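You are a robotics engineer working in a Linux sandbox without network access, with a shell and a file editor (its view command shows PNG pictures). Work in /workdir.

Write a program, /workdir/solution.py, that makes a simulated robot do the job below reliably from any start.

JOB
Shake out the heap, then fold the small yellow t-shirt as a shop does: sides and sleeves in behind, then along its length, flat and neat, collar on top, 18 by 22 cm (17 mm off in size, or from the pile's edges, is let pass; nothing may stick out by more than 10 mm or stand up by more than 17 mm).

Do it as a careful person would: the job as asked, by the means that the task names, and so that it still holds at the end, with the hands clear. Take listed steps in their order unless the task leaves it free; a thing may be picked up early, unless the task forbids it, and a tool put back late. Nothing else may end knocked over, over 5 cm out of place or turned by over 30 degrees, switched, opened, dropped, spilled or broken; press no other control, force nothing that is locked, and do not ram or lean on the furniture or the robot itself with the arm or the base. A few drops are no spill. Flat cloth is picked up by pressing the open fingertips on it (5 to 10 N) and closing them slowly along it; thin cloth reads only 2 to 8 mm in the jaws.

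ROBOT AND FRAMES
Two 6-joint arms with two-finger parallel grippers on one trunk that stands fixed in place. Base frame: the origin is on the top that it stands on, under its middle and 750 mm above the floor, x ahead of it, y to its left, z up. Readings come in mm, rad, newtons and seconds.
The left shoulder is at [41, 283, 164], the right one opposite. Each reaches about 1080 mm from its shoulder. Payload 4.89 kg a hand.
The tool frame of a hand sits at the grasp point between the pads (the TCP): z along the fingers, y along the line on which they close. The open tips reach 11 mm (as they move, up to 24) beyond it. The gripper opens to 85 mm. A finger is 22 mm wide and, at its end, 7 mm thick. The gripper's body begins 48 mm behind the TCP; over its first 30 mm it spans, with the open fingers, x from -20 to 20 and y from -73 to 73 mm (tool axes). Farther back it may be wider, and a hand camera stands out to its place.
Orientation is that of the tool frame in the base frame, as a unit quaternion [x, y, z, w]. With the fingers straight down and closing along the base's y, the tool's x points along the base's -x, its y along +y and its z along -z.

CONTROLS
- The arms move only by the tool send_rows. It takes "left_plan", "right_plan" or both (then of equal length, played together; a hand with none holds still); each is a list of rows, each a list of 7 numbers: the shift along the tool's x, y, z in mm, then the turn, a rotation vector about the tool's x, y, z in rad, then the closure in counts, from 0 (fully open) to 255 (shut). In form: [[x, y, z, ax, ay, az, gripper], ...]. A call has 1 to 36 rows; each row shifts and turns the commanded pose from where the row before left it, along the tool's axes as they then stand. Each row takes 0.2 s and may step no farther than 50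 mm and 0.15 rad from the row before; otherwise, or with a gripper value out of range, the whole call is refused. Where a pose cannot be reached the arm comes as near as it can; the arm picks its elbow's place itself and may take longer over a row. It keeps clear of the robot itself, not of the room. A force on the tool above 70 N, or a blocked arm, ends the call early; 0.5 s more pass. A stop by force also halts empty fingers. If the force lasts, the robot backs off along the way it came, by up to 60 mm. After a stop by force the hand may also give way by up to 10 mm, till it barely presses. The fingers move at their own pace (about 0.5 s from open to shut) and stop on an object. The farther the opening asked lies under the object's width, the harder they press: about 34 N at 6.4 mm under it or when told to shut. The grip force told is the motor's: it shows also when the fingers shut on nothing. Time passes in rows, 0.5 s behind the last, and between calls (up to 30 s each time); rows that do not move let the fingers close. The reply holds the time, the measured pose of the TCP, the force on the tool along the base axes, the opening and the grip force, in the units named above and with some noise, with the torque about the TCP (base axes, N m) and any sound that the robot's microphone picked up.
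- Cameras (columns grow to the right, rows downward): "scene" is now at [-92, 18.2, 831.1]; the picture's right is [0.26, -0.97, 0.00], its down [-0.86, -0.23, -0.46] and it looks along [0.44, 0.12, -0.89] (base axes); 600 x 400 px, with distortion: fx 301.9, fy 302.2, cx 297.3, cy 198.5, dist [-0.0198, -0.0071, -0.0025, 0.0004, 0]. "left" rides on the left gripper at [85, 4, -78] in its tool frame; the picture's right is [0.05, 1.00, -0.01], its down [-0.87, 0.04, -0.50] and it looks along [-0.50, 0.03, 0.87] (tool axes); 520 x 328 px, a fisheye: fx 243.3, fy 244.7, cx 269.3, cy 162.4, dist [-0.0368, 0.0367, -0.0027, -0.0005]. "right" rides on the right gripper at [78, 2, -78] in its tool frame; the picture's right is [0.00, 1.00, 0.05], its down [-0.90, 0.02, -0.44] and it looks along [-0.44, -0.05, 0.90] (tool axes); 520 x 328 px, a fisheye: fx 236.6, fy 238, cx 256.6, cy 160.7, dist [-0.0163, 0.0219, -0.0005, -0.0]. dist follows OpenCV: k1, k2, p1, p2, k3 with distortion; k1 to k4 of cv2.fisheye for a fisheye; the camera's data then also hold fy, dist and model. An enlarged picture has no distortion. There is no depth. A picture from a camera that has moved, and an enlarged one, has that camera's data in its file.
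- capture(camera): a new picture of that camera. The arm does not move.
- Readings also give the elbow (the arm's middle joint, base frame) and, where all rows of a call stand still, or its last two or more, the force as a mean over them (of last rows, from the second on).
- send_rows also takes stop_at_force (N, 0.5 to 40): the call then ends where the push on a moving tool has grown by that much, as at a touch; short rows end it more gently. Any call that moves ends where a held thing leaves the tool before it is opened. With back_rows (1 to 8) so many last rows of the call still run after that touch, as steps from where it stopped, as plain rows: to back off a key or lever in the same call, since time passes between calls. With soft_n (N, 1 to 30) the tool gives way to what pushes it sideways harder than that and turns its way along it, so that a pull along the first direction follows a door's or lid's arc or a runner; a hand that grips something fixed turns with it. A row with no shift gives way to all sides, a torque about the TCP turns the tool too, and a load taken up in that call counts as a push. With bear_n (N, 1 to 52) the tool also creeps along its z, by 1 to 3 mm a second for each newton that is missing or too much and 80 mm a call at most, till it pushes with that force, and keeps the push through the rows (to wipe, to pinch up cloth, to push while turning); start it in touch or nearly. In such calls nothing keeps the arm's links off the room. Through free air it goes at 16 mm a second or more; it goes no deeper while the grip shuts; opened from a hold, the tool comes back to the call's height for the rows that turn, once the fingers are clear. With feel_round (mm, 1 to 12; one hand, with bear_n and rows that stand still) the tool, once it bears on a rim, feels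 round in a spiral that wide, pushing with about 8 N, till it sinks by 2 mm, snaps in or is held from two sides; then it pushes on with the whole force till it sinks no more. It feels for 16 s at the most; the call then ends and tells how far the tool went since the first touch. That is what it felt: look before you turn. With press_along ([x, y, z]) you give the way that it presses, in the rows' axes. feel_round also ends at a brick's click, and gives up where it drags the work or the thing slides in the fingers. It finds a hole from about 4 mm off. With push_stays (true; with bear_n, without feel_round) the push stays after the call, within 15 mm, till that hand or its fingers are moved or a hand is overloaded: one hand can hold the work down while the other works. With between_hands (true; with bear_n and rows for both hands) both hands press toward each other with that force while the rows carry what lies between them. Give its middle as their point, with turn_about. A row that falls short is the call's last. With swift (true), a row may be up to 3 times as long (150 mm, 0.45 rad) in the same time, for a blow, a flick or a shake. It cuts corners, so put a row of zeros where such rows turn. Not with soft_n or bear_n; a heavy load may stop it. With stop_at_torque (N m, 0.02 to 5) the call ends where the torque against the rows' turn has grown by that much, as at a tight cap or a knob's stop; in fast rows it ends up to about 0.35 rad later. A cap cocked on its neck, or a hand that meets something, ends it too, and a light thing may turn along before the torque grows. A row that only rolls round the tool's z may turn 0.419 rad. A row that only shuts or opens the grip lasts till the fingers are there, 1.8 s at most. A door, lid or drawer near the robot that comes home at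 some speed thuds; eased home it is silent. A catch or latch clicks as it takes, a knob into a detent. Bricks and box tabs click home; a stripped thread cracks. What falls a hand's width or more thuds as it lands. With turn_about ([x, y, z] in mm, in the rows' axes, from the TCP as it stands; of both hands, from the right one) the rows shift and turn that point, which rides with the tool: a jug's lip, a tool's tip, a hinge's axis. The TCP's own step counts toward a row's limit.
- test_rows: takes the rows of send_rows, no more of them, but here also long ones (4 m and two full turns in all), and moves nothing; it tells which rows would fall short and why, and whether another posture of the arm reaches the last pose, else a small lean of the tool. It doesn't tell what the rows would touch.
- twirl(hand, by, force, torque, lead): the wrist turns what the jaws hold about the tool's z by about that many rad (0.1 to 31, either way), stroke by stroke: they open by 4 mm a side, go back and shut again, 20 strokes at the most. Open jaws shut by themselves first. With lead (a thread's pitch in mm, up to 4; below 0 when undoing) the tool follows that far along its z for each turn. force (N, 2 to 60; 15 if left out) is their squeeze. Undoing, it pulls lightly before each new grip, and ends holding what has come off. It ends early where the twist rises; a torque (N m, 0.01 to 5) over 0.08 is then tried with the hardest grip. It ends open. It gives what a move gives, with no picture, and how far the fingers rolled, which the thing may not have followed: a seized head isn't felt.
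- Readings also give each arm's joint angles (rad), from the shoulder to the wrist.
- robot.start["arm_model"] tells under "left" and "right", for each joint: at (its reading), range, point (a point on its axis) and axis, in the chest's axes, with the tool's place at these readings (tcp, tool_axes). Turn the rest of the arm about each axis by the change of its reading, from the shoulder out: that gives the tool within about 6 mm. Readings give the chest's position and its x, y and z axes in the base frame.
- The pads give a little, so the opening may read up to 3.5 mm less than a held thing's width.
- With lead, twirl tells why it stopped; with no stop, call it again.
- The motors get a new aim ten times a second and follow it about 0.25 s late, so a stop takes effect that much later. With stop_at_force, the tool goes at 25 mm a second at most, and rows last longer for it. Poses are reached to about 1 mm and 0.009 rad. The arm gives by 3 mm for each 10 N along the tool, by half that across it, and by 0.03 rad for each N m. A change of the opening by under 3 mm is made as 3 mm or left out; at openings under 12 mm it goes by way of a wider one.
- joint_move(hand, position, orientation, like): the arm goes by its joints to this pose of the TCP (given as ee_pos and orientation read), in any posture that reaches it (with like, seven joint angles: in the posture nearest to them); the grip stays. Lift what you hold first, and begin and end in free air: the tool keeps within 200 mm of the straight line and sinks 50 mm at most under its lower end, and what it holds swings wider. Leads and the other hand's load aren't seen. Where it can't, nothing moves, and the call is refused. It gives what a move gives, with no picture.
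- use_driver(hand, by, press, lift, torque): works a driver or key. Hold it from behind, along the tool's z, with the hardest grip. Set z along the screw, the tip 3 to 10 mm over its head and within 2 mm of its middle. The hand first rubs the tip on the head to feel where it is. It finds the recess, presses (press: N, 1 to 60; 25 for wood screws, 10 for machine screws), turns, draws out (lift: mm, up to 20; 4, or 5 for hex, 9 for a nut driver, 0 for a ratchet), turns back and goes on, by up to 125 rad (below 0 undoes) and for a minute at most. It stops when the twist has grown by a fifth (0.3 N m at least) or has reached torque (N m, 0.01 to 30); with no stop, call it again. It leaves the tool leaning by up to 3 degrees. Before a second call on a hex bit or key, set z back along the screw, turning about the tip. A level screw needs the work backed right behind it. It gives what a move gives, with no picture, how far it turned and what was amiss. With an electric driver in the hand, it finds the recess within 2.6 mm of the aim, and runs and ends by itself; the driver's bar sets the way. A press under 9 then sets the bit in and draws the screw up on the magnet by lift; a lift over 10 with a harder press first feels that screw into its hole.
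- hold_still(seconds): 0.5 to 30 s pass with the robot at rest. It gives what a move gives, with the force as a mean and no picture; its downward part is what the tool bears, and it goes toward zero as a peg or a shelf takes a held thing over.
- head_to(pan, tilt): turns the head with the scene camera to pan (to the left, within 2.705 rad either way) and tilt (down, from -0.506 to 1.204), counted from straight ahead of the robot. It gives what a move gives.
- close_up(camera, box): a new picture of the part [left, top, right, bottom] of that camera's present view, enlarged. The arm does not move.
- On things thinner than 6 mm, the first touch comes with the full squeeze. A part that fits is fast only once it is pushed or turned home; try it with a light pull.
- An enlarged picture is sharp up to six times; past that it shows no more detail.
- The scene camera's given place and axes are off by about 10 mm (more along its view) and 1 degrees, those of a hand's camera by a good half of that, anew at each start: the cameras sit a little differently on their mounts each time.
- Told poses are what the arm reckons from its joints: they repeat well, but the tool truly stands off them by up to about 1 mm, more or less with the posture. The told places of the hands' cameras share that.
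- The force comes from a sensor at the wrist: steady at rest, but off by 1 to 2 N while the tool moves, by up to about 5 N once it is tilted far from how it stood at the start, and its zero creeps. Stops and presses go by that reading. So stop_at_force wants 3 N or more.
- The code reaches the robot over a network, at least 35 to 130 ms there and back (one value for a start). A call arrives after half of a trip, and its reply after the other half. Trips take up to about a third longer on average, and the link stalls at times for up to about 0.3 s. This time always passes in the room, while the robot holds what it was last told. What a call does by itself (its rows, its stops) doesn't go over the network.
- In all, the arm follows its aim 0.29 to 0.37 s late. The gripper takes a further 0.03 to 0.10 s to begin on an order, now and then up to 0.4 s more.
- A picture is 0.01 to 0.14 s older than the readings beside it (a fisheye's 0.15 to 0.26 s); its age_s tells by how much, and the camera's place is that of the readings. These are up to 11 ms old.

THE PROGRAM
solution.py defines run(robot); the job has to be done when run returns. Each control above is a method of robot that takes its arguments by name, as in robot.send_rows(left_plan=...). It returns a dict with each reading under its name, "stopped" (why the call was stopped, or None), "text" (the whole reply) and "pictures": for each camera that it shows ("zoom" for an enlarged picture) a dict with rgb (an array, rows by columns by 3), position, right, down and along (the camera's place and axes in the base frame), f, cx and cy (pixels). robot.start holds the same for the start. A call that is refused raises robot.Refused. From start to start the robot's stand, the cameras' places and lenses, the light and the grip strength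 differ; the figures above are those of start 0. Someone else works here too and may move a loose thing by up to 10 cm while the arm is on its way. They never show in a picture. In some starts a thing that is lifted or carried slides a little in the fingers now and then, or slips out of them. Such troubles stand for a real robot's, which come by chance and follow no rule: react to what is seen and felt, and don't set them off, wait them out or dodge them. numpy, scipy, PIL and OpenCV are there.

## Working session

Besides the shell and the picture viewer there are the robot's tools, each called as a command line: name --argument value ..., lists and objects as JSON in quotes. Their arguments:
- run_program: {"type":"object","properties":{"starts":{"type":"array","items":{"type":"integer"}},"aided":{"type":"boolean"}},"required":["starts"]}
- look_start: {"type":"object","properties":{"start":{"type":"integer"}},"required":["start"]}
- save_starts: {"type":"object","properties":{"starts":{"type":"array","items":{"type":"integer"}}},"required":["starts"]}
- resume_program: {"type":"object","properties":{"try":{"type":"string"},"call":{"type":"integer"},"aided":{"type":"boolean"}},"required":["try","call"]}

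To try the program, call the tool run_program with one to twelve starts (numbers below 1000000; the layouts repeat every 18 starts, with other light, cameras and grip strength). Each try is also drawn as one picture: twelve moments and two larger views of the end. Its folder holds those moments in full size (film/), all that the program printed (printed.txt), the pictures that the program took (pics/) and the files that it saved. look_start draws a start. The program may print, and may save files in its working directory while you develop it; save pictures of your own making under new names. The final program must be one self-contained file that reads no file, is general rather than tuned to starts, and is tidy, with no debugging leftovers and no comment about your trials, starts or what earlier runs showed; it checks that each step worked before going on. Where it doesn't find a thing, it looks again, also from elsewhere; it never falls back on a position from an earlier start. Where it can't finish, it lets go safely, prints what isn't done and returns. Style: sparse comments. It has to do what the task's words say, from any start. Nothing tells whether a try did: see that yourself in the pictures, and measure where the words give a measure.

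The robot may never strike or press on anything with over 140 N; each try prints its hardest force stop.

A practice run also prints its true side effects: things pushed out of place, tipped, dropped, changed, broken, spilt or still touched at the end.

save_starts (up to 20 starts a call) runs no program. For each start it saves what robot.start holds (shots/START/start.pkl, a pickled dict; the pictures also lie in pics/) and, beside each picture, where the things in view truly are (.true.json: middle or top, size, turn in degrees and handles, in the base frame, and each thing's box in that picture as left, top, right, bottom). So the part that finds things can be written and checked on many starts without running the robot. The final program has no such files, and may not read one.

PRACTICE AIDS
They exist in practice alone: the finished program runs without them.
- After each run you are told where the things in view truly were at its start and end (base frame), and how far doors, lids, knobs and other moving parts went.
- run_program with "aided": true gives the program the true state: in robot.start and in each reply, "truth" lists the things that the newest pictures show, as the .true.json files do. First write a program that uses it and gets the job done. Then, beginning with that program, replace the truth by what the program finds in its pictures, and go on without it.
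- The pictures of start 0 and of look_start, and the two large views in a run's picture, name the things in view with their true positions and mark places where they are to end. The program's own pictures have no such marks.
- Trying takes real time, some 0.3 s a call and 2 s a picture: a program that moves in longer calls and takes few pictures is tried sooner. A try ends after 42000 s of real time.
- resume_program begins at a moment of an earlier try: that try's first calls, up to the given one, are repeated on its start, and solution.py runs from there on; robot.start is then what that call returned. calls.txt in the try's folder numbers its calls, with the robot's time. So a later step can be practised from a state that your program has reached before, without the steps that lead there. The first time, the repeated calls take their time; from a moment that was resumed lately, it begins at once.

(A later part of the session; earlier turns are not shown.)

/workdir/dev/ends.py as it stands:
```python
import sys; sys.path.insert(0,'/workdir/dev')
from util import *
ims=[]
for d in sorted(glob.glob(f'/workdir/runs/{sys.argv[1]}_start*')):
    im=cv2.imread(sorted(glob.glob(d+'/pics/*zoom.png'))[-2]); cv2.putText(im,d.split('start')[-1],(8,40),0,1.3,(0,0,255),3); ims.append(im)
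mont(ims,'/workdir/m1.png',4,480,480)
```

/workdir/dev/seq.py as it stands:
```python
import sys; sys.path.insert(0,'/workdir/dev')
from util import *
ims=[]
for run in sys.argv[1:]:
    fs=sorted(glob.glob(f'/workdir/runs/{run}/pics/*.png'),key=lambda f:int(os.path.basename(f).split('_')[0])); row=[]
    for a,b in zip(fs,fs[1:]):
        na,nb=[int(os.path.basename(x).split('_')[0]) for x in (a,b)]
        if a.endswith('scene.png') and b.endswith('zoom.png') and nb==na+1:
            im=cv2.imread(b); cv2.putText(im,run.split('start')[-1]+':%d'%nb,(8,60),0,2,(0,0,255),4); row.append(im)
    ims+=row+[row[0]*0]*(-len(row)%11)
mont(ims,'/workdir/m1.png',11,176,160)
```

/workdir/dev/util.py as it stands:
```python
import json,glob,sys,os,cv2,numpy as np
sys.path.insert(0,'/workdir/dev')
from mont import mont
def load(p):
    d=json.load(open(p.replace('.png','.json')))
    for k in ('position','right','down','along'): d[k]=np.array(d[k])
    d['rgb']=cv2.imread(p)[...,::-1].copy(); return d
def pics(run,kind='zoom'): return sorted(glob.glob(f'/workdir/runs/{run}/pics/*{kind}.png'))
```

run_program --starts '[235,236,238,241,243,244,245,246,248,249,250,251]'

```text
start 235: the program ran to its end; ended at 406 s after 210 calls; force stops 0; side effects: none; picture: runs/030_start235/film.png
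truly, at the start (base frame, mm): small yellow t-shirt middle [262.0, 23.0, 33.0], its own corners (two of the hem, then the upper outer ends) [[321.0, 11.0, -1.0], [270.0, 0.0, 11.0], [210.0, 85.0, -2.0], [273.0, -64.0, 3.0]], the middle of its top edge [184.0, 32.0, -1.0], 18% lying open
truly, at the end (base frame, mm): small yellow t-shirt middle [469.0, 145.0, 9.0], its own corners (two of the hem, then the upper outer ends) [[524.0, 239.0, 12.0], [566.0, 215.0, 8.0], [431.0, 191.0, 13.0], [456.0, 135.0, 2.0]], the middle of its top edge [538.0, 225.0, 13.0], 26% lying open
Done: the folded shirt measures 178 by 207 mm, its top layer is 3 mm off, and cloth sticks out by 7 mm and stands up by 10 mm at most

start 236: the program ran to its end; ended at 195 s after 108 calls; force stops 0; side effects: none; picture: runs/030_start236/film.png
truly, at the start (base frame, mm): small yellow t-shirt middle [384.0, 10.0, 27.0], its own corners (two of the hem, then the upper outer ends) [[448.0, -37.0, -4.0], [387.0, 2.0, -4.0], [410.0, 117.0, -4.0], [376.0, -84.0, -4.0]], the middle of its top edge [335.0, 81.0, 0.0], 21% lying open
truly, at the end (base frame, mm): small yellow t-shirt middle [383.0, -82.0, 7.0], its own corners (two of the hem, then the upper outer ends) [[368.0, -197.0, 5.0], [331.0, -176.0, 10.0], [421.0, -97.0, 5.0], [333.0, -77.0, 8.0]], the middle of its top edge [354.0, -180.0, 10.0], 26% lying open
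Done: the folded shirt measures 178 by 211 mm, its top layer is 7 mm off, and cloth sticks out by 2 mm and stands up by 8 mm at most

start 238: the program ran to its end; ended at 187 s after 109 calls; force stops 0; side effects: none; picture: runs/030_start238/film.png
truly, at the start (base frame, mm): small yellow t-shirt middle [380.0, -68.0, 33.0], its own corners (two of the hem, then the upper outer ends) [[361.0, 9.0, -2.0], [381.0, -71.0, 13.0], [313.0, -100.0, 23.0], [438.0, -88.0, -2.0]], the middle of its top edge [282.0, -81.0, 1.0], 15% lying open
truly, at the end (base frame, mm): small yellow t-shirt middle [399.0, 38.0, 8.0], its own corners (two of the hem, then the upper outer ends) [[321.0, 128.0, 8.0], [370.0, 141.0, 3.0], [328.0, 38.0, 11.0], [421.0, 27.0, 2.0]], the middle of its top edge [338.0, 119.0, 14.0], 26% lying open
Done: the folded shirt measures 181 by 217 mm, its top layer is 10 mm off, and cloth sticks out by 3 mm and stands up by 9 mm at most

start 241: the program ran to its end; ended at 1153 s after 619 calls; force stops 0; side effects: none; picture: runs/030_start241/film.png
truly, at the start (base frame, mm): small yellow t-shirt middle [305.0, 3.0, 26.0], its own corners (two of the hem, then the upper outer ends) [[310.0, -102.0, -2.0], [311.0, -39.0, 5.0], [404.0, -86.0, -3.0], [229.0, 88.0, -3.0]], the middle of its top edge [390.0, -25.0, 4.0], 20% lying open
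truly, at the end (base frame, mm): small yellow t-shirt middle [334.0, 120.0, 7.0], its own corners (two of the hem, then the upper outer ends) [[302.0, 214.0, 5.0], [367.0, 237.0, 14.0], [268.0, 138.0, 11.0], [345.0, 123.0, 1.0]], the middle of its top edge [349.0, 220.0, 7.0], 26% lying open
Done: the folded shirt measures 179 by 204 mm, its top layer is 3 mm off, and cloth sticks out by 10 mm and stands up by 11 mm at most

start 243: the program ran to its end; ended at 581 s after 321 calls; force stops 0; side effects: none; picture: runs/030_start243/film.png
truly, at the start (base frame, mm): small yellow t-shirt middle [420.0, 11.0, 25.0], its own corners (two of the hem, then the upper outer ends) [[497.0, 19.0, -3.0], [438.0, 34.0, -3.0], [376.0, 88.0, -3.0], [469.0, -80.0, -4.0]], the middle of its top edge [327.0, 19.0, 1.0], 21% lying open
truly, at the end (base frame, mm): small yellow t-shirt middle [438.0, 62.0, 6.0], its own corners (two of the hem, then the upper outer ends) [[460.0, 171.0, 8.0], [509.0, 152.0, 2.0], [388.0, 110.0, 10.0], [451.0, 40.0, 3.0]], the middle of its top edge [465.0, 155.0, 11.0], 26% lying open
Done: the folded shirt measures 171 by 210 mm, its top layer is 5 mm off, and cloth sticks out by 4 mm and stands up by 9 mm at most

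start 244: the program ran to its end; ended at 179 s after 97 calls; force stops 0; side effects: none; picture: runs/030_start244/film.png
truly, at the start (base frame, mm): small yellow t-shirt middle [280.0, 56.0, 22.0], its own corners (two of the hem, then the upper outer ends) [[238.0, 84.0, -2.0], [215.0, 54.0, -2.0], [261.0, -51.0, -2.0], [187.0, 127.0, -2.0]], the middle of its top edge [313.0, 16.0, -2.0], 21% lying open
truly, at the end (base frame, mm): small yellow t-shirt middle [452.0, 249.0, 8.0], its own corners (two of the hem, then the upper outer ends) [[466.0, 361.0, 7.0], [510.0, 341.0, 8.0], [397.0, 282.0, 11.0], [493.0, 227.0, 6.0]], the middle of its top edge [492.0, 341.0, 9.0], 26% lying open
Done: the folded shirt measures 176 by 210 mm, its top layer is 5 mm off, and cloth sticks out by 3 mm and stands up by 10 mm at most

start 245: the program ran to its end; ended at 619 s after 335 calls; force stops 0; side effects: none; picture: runs/030_start245/film.png
truly, at the start (base frame, mm): small yellow t-shirt middle [307.0, 24.0, 23.0], its own corners (two of the hem, then the upper outer ends) [[380.0, -1.0, -5.0], [340.0, 43.0, -5.0], [305.0, 100.0, -6.0], [327.0, -75.0, -6.0]], the middle of its top edge [230.0, 68.0, -4.0], 20% lying open
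truly, at the end (base frame, mm): small yellow t-shirt middle [466.0, 108.0, 5.0], its own corners (two of the hem, then the upper outer ends) [[531.0, 209.0, 9.0], [566.0, 162.0, 4.0], [442.0, 180.0, 11.0], [443.0, 91.0, -2.0]], the middle of its top edge [536.0, 180.0, 2.0], 28% lying open
truly, parts that move: brown order carton right bottom flap turns from 90 (shut) to 0 (open) degrees: -0 at the start, -0 to -0 on the way, -0 at the end; brown order carton back bottom flap turns from 90 (shut) to 0 (open) degrees: 0 at the start, 0 to 0 on the way, 0 at the end
Done: the folded shirt measures 185 by 217 mm, its top layer is 10 mm off, and cloth sticks out by 5 mm and stands up by 11 mm at most

start 246: the program ran to its end; ended at 781 s after 414 calls; force stops 0; side effects: none; picture: runs/030_start246/film.png
truly, at the start (base frame, mm): small yellow t-shirt middle [256.0, 67.0, 32.0], its own corners (two of the hem, then the upper outer ends) [[188.0, 108.0, 1.0], [253.0, 74.0, 1.0], [241.0, -42.0, 1.0], [254.0, 161.0, 1.0]], the middle of its top edge [313.0, 1.0, 5.0], 20% lying open
truly, at the end (base frame, mm): small yellow t-shirt middle [442.0, 163.0, 12.0], its own corners (two of the hem, then the upper outer ends) [[483.0, 266.0, 15.0], [525.0, 233.0, 6.0], [397.0, 223.0, 23.0], [415.0, 115.0, 12.0]], the middle of its top edge [490.0, 253.0, 15.0], 25% lying open
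Done: the folded shirt measures 180 by 206 mm, its top layer is 10 mm off, and cloth sticks out by 7 mm and stands up by 15 mm at most

start 248: the program ran to its end; ended at 240 s after 134 calls; force stops 0; side effects: none; picture: runs/030_start248/film.png
truly, at the start (base frame, mm): small yellow t-shirt middle [256.0, -21.0, 32.0], its own corners (two of the hem, then the upper outer ends) [[314.0, -75.0, 1.0], [258.0, -29.0, 1.0], [294.0, 82.0, 1.0], [238.0, -114.0, 1.0]], the middle of its top edge [215.0, 55.0, 5.0], 21% lying open
truly, at the end (base frame, mm): small yellow t-shirt middle [371.0, -13.0, 12.0], its own corners (two of the hem, then the upper outer ends) [[316.0, -122.0, 8.0], [280.0, -81.0, 17.0], [403.0, -36.0, 8.0], [317.0, 10.0, 14.0]], the middle of its top edge [311.0, -92.0, 15.0], 26% lying open
truly, parts that move: brown order carton back top flap turns from 90 (shut) to 0 (open) degrees: 0 at the start, 0 to 0 on the way, 0 at the end; brown order carton right wall turns from 90 (shut) to 0 (open) degrees: 2 at the start, 2 to 2 on the way, 2 at the end; brown order carton back wall turns from 90 (shut) to 0 (open) degrees: 178 at the start, 178 to 178 on the way, 178 at the end; brown order carton right bottom flap turns from 90 (shut) to 0 (open) degrees: -0 at the start, -0 to -0 on the way, -0 at the end; brown order carton back bottom flap turns from 90 (shut) to 0 (open) degrees: 0 at the start, 0 to 0 on the way, 0 at the end
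Done: the folded shirt measures 176 by 215 mm, its top layer is 9 mm off, and cloth sticks out by 8 mm and stands up by 10 mm at most

start 249: the program ran to its end; ended at 227 s after 128 calls; force stops 0; side effects: none; picture: runs/030_start249/film.png
truly, at the start (base frame, mm): small yellow t-shirt middle [264.0, 61.0, 25.0], its own corners (two of the hem, then the upper outer ends) [[196.0, 101.0, -6.0], [261.0, 68.0, -6.0], [249.0, -48.0, -6.0], [262.0, 155.0, -6.0]], the middle of its top edge [320.0, -5.0, -2.0], 20% lying open
truly, at the end (base frame, mm): small yellow t-shirt middle [444.0, 258.0, 5.0], its own corners (two of the hem, then the upper outer ends) [[459.0, 372.0, 3.0], [513.0, 346.0, 0.0], [402.0, 306.0, 13.0], [417.0, 214.0, -2.0]], the middle of its top edge [477.0, 355.0, 5.0], 27% lying open
Done: the folded shirt measures 185 by 217 mm, its top layer is 12 mm off, and cloth sticks out by 7 mm and stands up by 10 mm at most

start 250: the program ran to its end; ended at 659 s after 334 calls; force stops 0; side effects: none; picture: runs/030_start250/film.png
truly, at the start (base frame, mm): small yellow t-shirt middle [281.0, 40.0, 24.0], its own corners (two of the hem, then the upper outer ends) [[194.0, 104.0, -4.0], [261.0, 63.0, -4.0], [272.0, 5.0, -4.0], [299.0, 95.0, -2.0]], the middle of its top edge [378.0, 38.0, -3.0], 21% lying open
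truly, at the end (base frame, mm): small yellow t-shirt middle [295.0, 58.0, 6.0], its own corners (two of the hem, then the upper outer ends) [[223.0, -35.0, 9.0], [195.0, -1.0, 3.0], [316.0, 7.0, 3.0], [240.0, 86.0, 9.0]], the middle of its top edge [220.0, -7.0, 8.0], 27% lying open
Done: the folded shirt measures 174 by 210 mm, its top layer is 6 mm off, and cloth sticks out by 6 mm and stands up by 10 mm at most

start 251: the program ran to its end; ended at 240 s after 133 calls; force stops 0; side effects: none; picture: runs/030_start251/film.png
truly, at the start (base frame, mm): small yellow t-shirt middle [256.0, 54.0, 27.0], its own corners (two of the hem, then the upper outer ends) [[188.0, 95.0, -4.0], [252.0, 61.0, -4.0], [241.0, -55.0, -4.0], [254.0, 148.0, -4.0]], the middle of its top edge [312.0, -12.0, 0.0], 20% lying open
truly, at the end (base frame, mm): small yellow t-shirt middle [328.0, 33.0, 7.0], its own corners (two of the hem, then the upper outer ends) [[272.0, -68.0, 11.0], [241.0, -28.0, 7.0], [344.0, 60.0, 2.0], [266.0, 53.0, 9.0]], the middle of its top edge [255.0, -40.0, 5.0], 25% lying open
truly, parts that move: brown order carton back bottom flap turns from 90 (shut) to 0 (open) degrees: 0 at the start, 0 to 0 on the way, 0 at the end; brown order carton back wall turns from 90 (shut) to 0 (open) degrees: 178 at the start, 178 to 178 on the way, 178 at the end
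Done: the folded shirt measures 175 by 214 mm, its top layer is 2 mm off, and cloth sticks out by 7 mm and stands up by 11 mm at most
```

```bash
cd /workdir && sed -i 's/229:-4}/229:-4,227:-7,228:0,230:0,231:-7,232:-5,233:-5}/' dev/rej.py && python dev/ends.py 030 && cp m1.png m2.png && python dev/rej.py 030 && python - <<'E'
import glob,re
for d in sorted(glob.glob('/workdir/runs/030_start*')):
    L=[l.split() for l in open(d+'/calls.txt')]
    t=0;s=''
    for l in L:
        try: u=float(l[1])
        except: continue
        s+= ' %.1f'%(u-t) if l[3]=='send_rows' else (' |%s'%l[0] if l[3]=='capture' else ' z')
        t=u
    steps=re.sub(r' \|(\d+) z',r'\n\1 z',s).split('\n')[1:]
    odd=[x for x in steps if '|' in x and len(x.split('|')[-1].split())-1 not in (4,7,8,9)]
    print(d[-3:],len([x for x in steps if '|' in x]),odd)
E
```

```text
235 119 179x212 (184x225) j12 r9 s4 ['cloth sticks out'] [487. 159.] [0.6 0.8]
235 228 179x212 (182x216) j3 r10 s3 [] [484. 153.] [0.7 0.8]
236 105 179x211 (181x216) j2 r8 s7 [] [379. -79.] [-0.3 -1. ]
238 106 180x214 (183x218) j3 r9 s7 [] [394.  44.] [-0.5  0.9]
241 133 168x214 (173x219) j3 r12 s12 [] [338. 136.] [-0.1  1. ]
241 246 183x206 (191x217) j9 r18 s3 ['cloth sticks out', 'cloth stands up'] [ 339. -128.] [-0.2 -1. ]
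241 351 186x210 (192x224) j12 r9 s8 ['cloth sticks out'] [ 335. -138.] [-0.1 -1. ]
241 504 186x218 (192x223) j5 r11 s18 ['its layers are not flush'] [ 336. -128.] [-0.2 -1. ]
241 614 179x204 (181x217) j10 r11 s3 ['its size is off', 'cloth sticks out'] [334. 128.] [-0.  1.]
243 196 181x210 (184x218) j7 r10 s5 [] [403.  94.] [0.5 0.8]
243 317 170x207 (177x214) j4 r9 s4 [] [440.  62.] [0.4 0.9]
244 92 180x212 (184x218) j4 r10 s3 [] [456. 263.] [0.4 0.9]
245 114 192x223 (198x228) j4 r18 s35 ['its size is off', 'its layers are not flush', 'cloth stands up'] [470. 110.] [0.7 0.7]
245 210 184x221 (185x231) j5 r10 s19 ['its layers are not flush'] [472. 117.] [0.7 0.7]
245 327 184x217 (190x224) j5 r11 s10 [] [466. 115.] [0.7 0.7]
246 119 179x212 (186x216) j3 r15 s9 ['cloth stands up'] [444. 166.] [0.5 0.9]
246 256 182x219 (186x231) j9 r14 s18 ['its layers are not flush', 'cloth sticks out'] [441. 169.] [0.5 0.8]
246 408 180x211 (189x218) j8 r15 s9 ['cloth stands up'] [442. 167.] [0.5 0.9]
248 120 176x216 (180x224) j6 r10 s10 [] [366. -23.] [-0.6 -0.8]
249 112 184x216 (191x229) j7 r10 s10 [] [450. 264.] [0.4 0.9]
250 212 167x208 (172x218) j8 r9 s2 ['cloth sticks out'] [467. 155.] [0.5 0.8]
250 339 174x210 (181x215) j6 r9 s5 [] [297.  55.] [-0.8 -0.7]
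251 119 177x215 (181x225) j7 r11 s2 [] [328.  22.] [-0.6 -0.8]
235 14 []
236 6 []
238 6 []
241 39 ['532 z 2.3 |535 1.8 2.5 8.8']
243 22 ['72 z 2.7 |75 1.7 2.3 3.3', '79 z 2.8 |82 1.7 2.3 3.9', '86 z 2.9 |89 2.4 2.2 4.0', '93 z 3.4 |96 2.4 2.3 3.3']
244 5 []
245 21 []
246 25 []
248 7 []
249 7 ['72 z 2.8 |75 1.8 2.3 3.4']
250 26 ['91 z 3.3 |94 2.4 2.9 9.5', '98 z 3.7 |101 2.6 3.1 4.8']
251 7 []
```

View /workdir/m2.png

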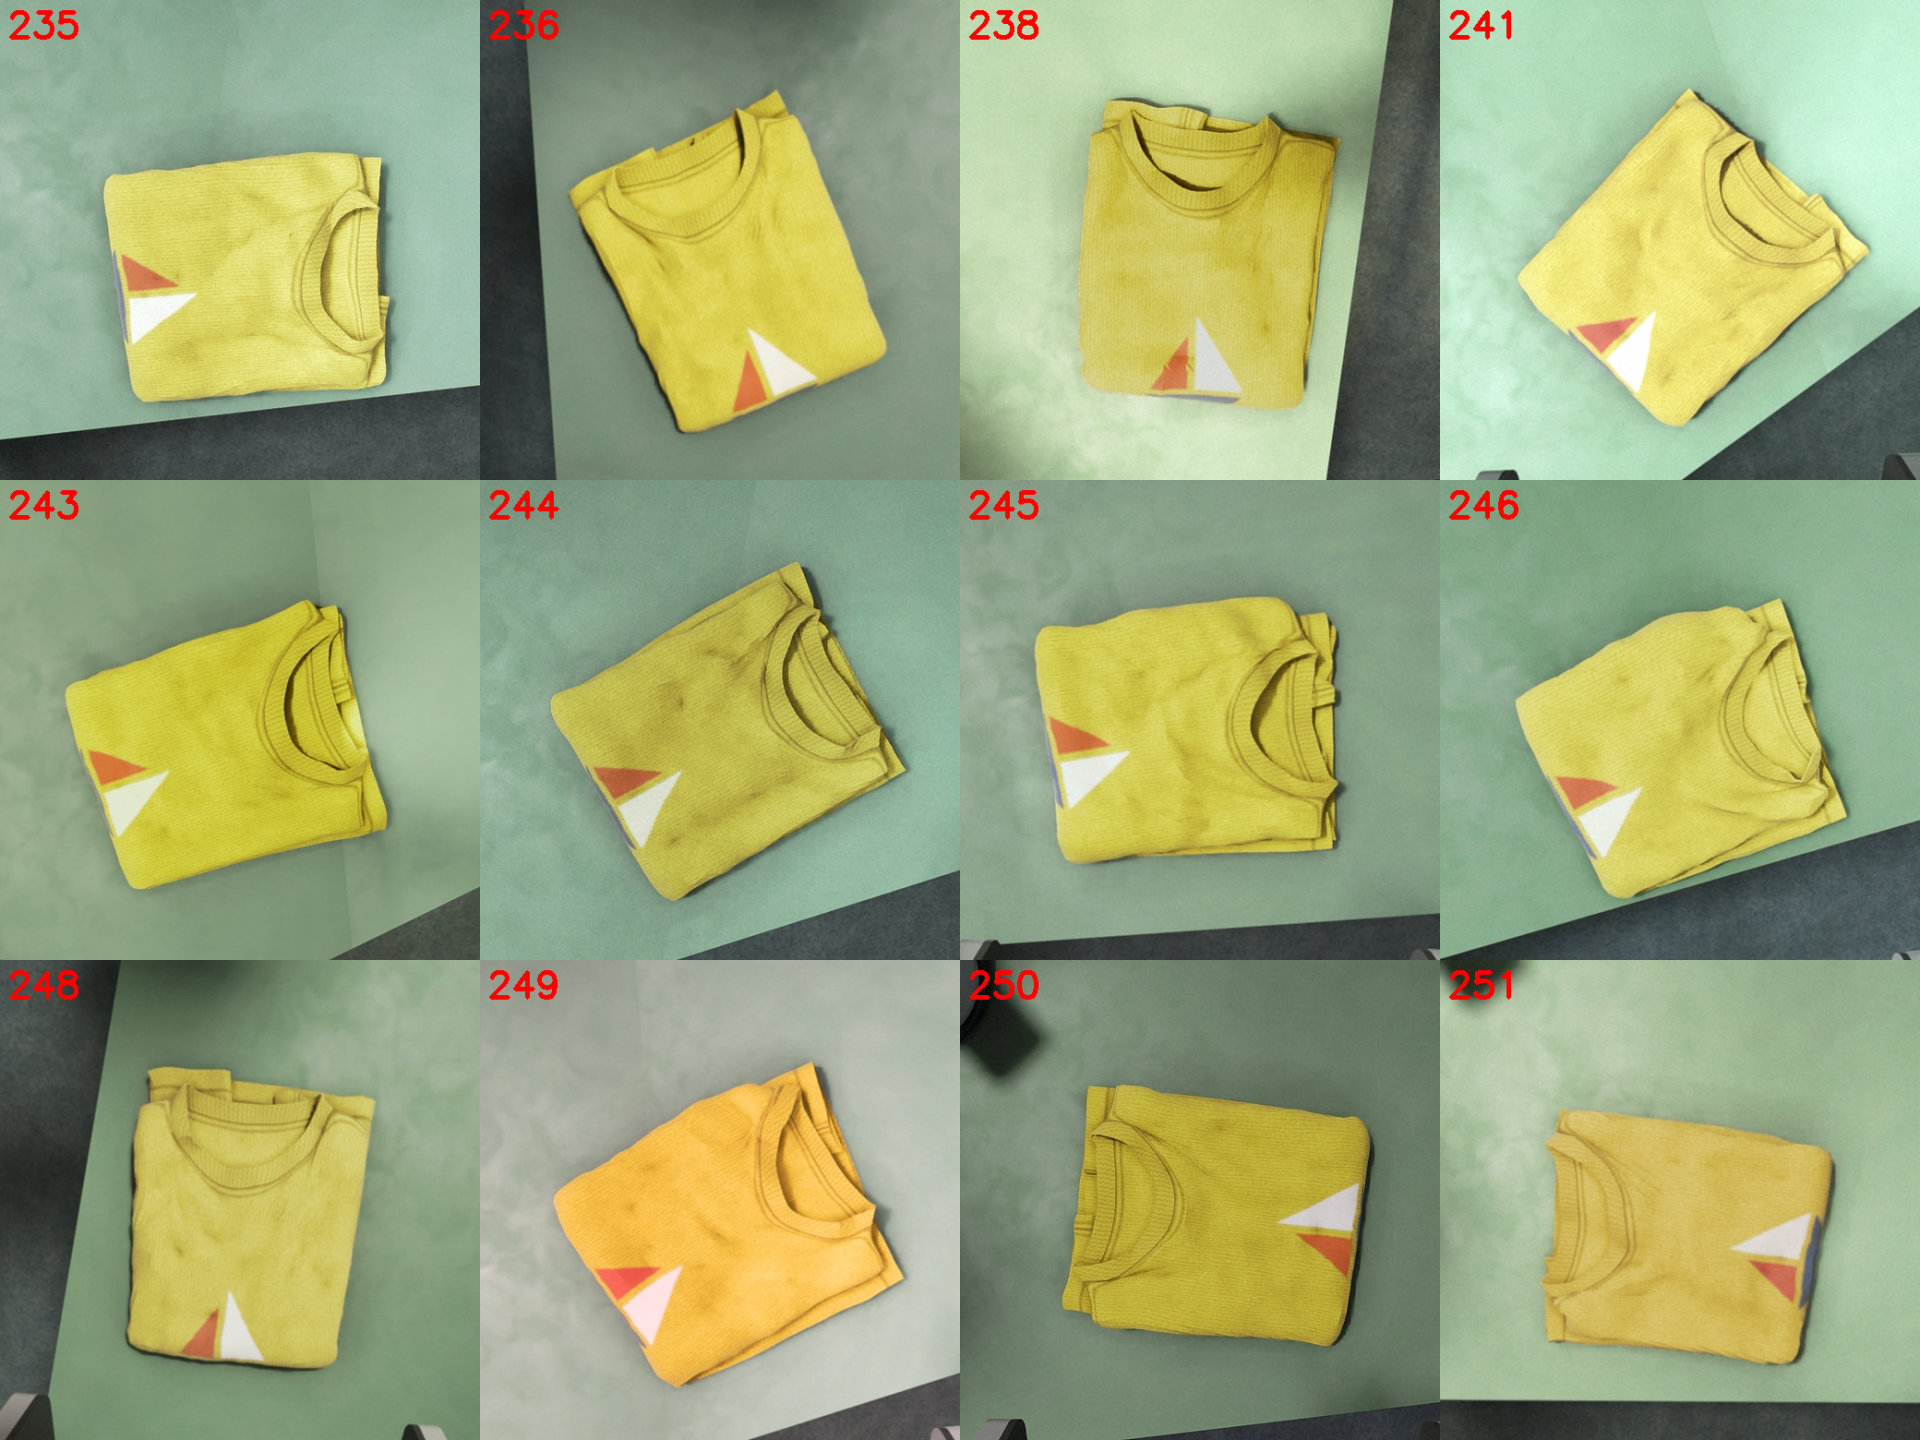

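View /workdir/m1.png

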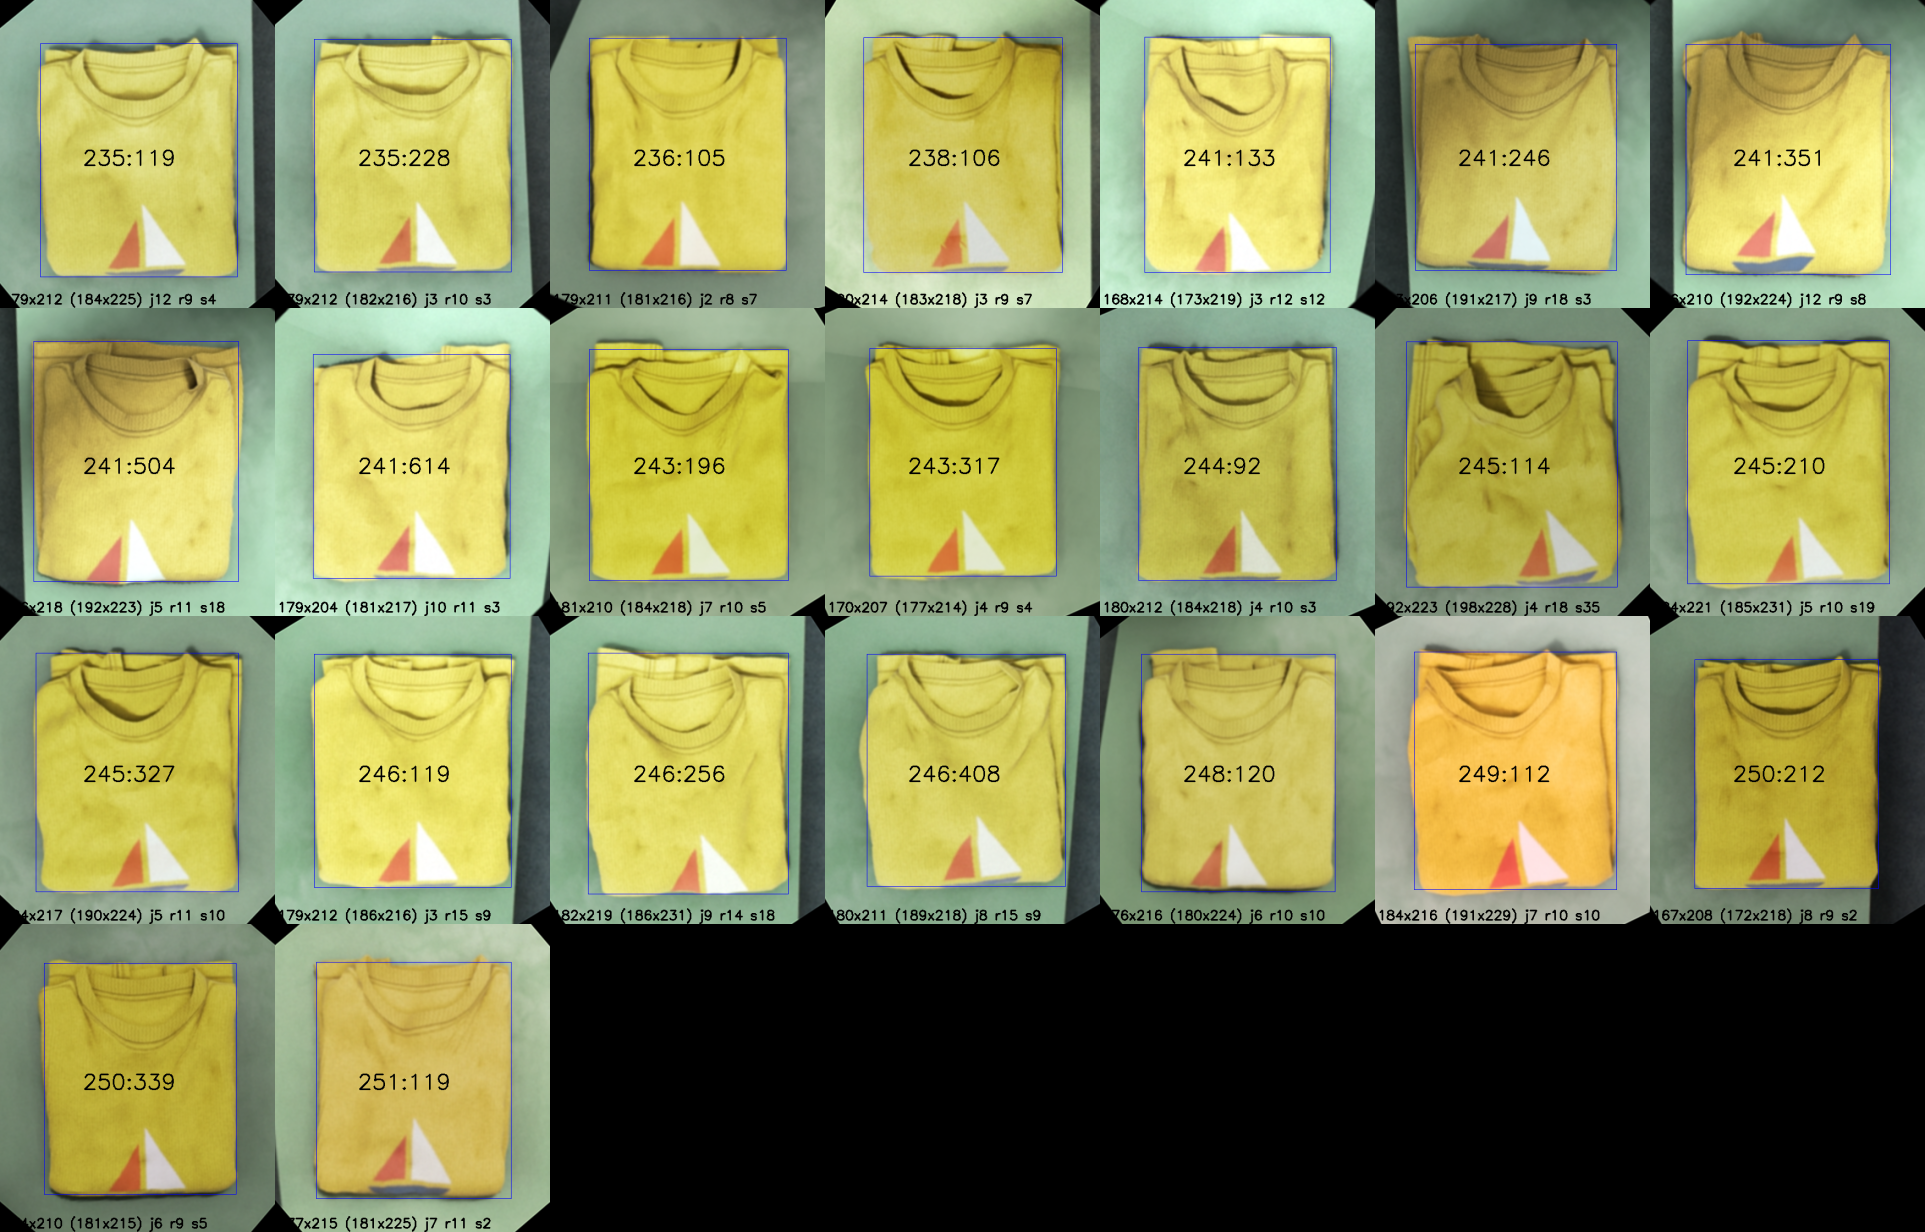

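```bash
cd /workdir && python dev/seq.py 030_start241 030_start243 030_start250 && cmp solution.py dev/old/final30.py && cmp solution.py runs/030_start241/solution.py && echo "tested file in place" && grep -c "#D\|truth\|pickle\|open(" solution.py; python - <<'E'
import glob,re
for d in sorted(glob.glob('/workdir/runs/030_start*')):
    L=[l.split() for l in open(d+'/calls.txt')]
    t=0;s=''
    for l in L:
        try: u=float(l[1])
        except: continue
        s+= ' %.1f'%(u-t) if l[3]=='send_rows' else (' |%s'%l[0] if l[3]=='capture' else ' z')
        t=u
    for x in re.sub(r' \|(\d+) z',r'\n\1 z',s).split('\n')[1:]:
        r=[v for v in x.split('|')[-1].split()[1:] if v!='z']
        if '|' in x and ((len(r)>4 and float(r[-2])<3.9) or (len(r)==4 and float(r[2])<2.9)): print(d[-3:],x)
E
```

```text
tested file in place
0
245 28 z 1.9 |31 1.3 2.4 2.3 8.6
250 28 z 2.4 |31 1.3 2.4 2.2 4.1
250 71 z 2.3 |74 1.4 2.3 2.3 8.6
```

View /workdir/m1.png

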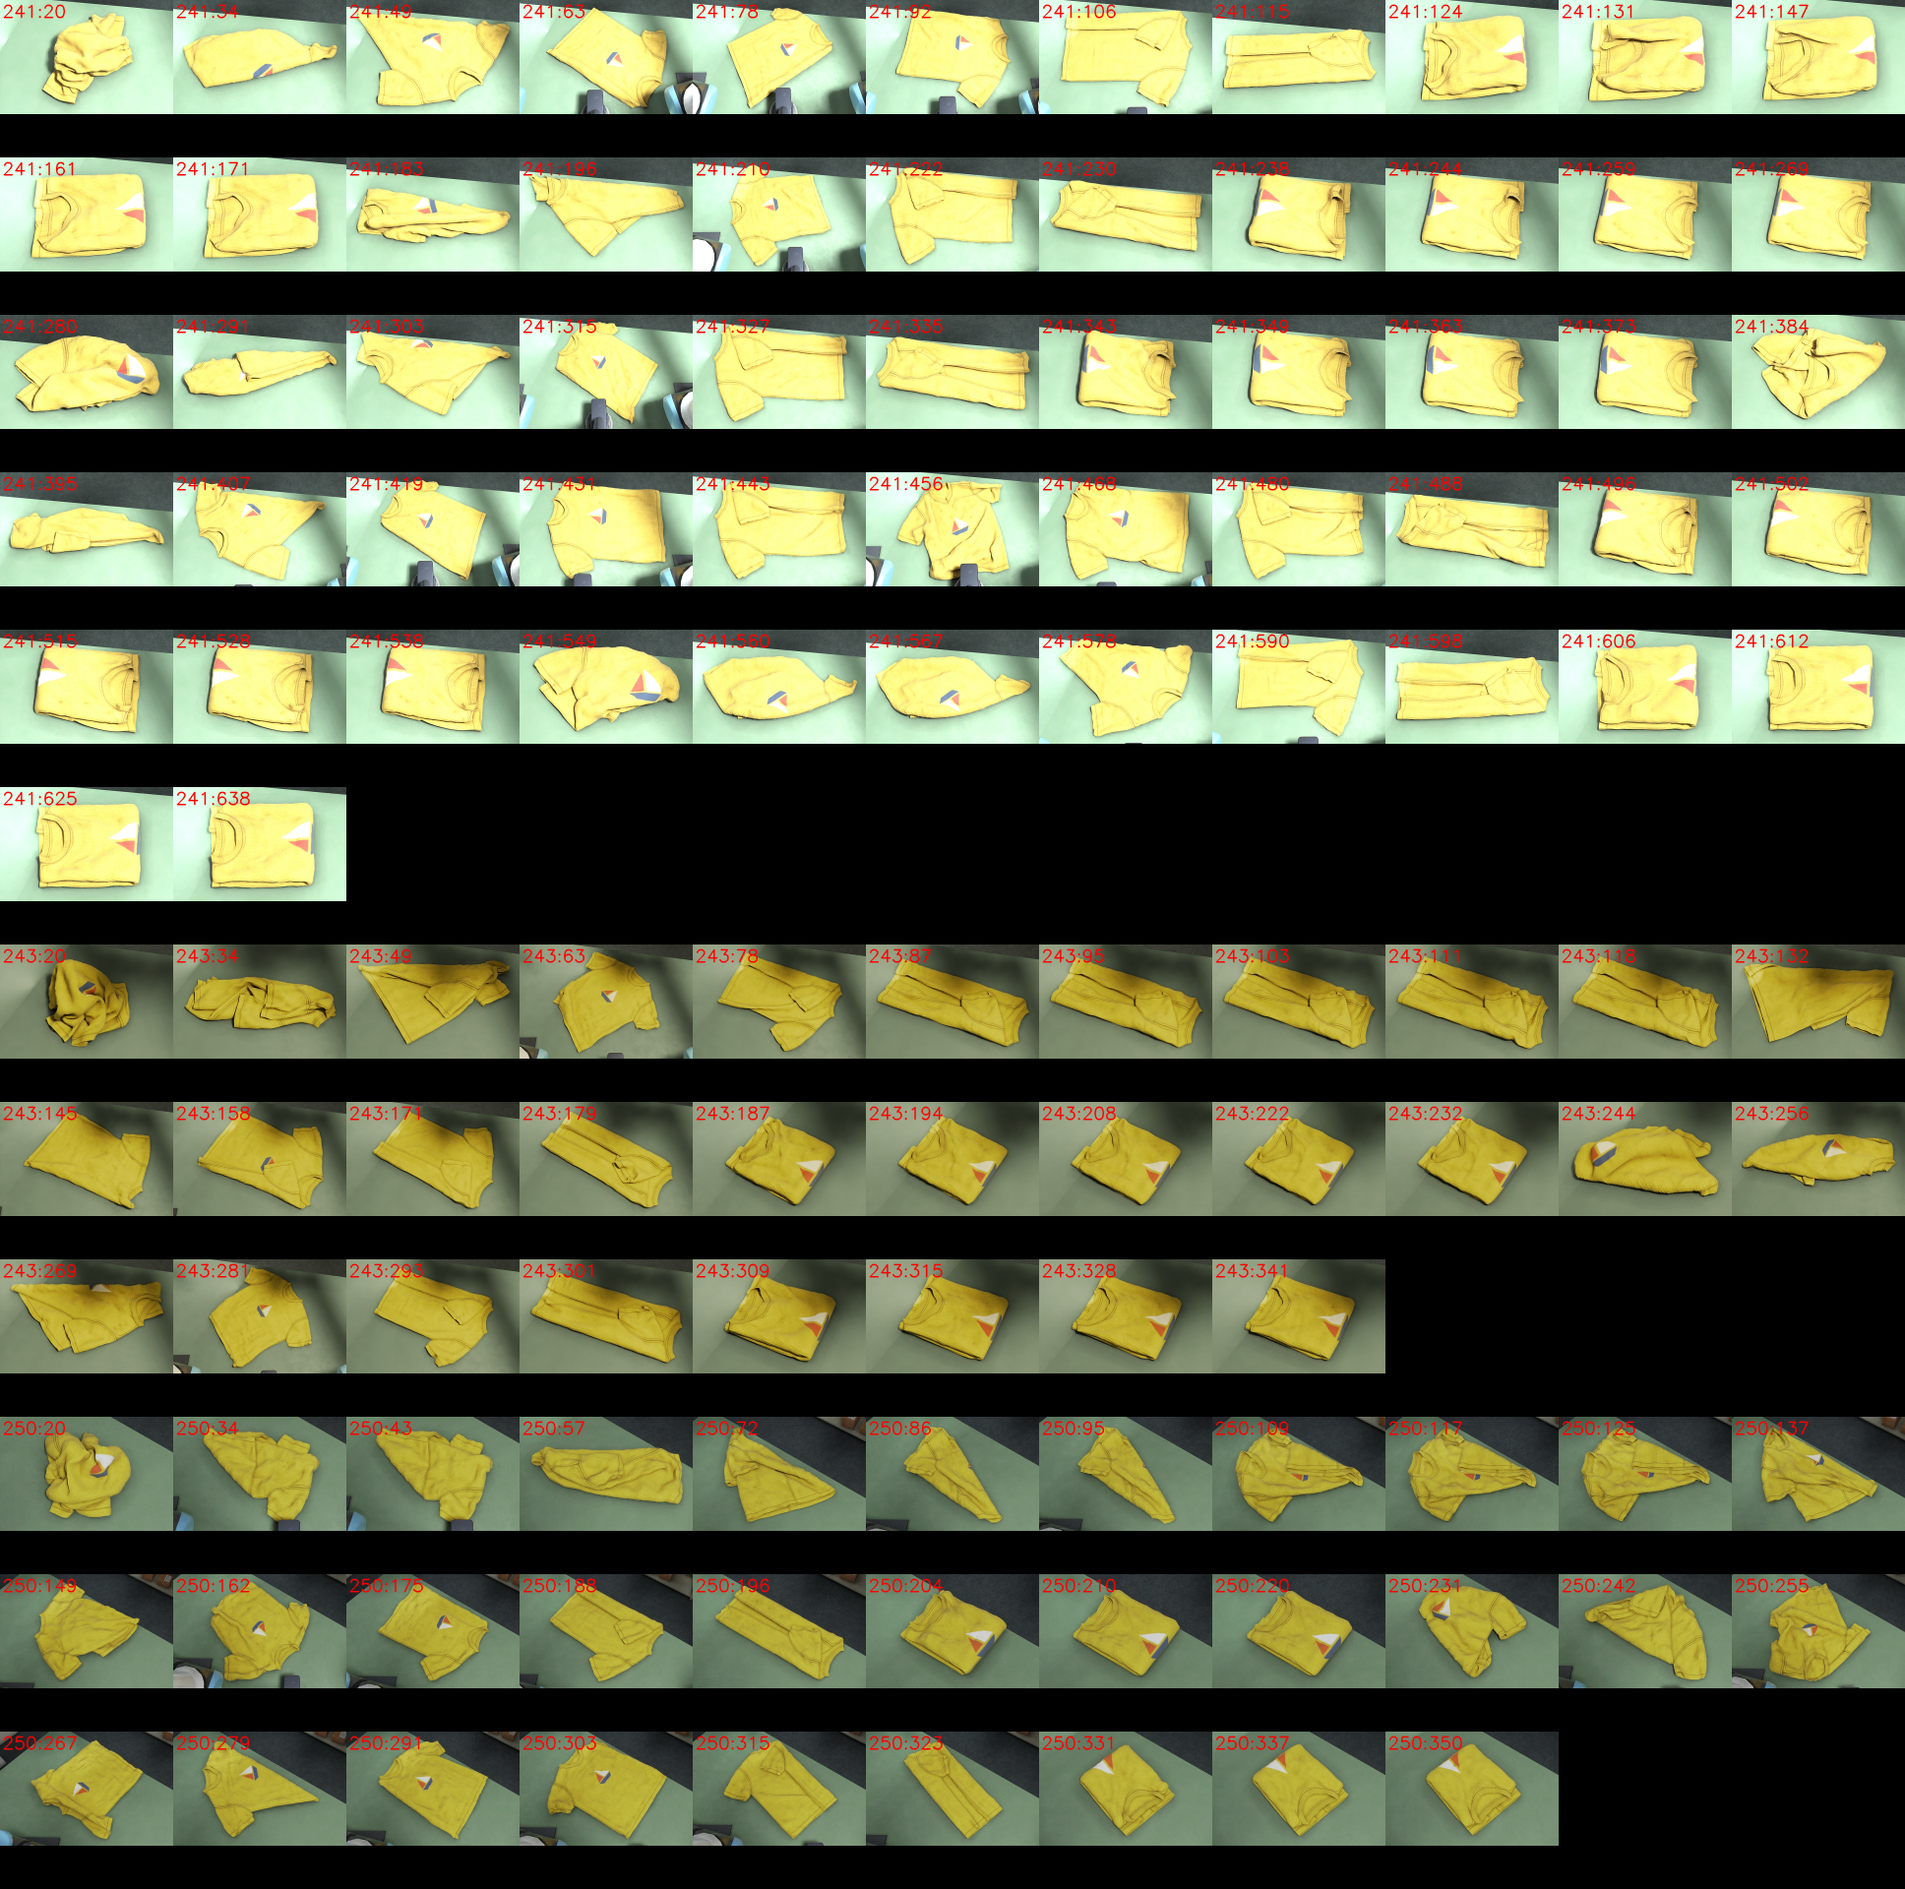

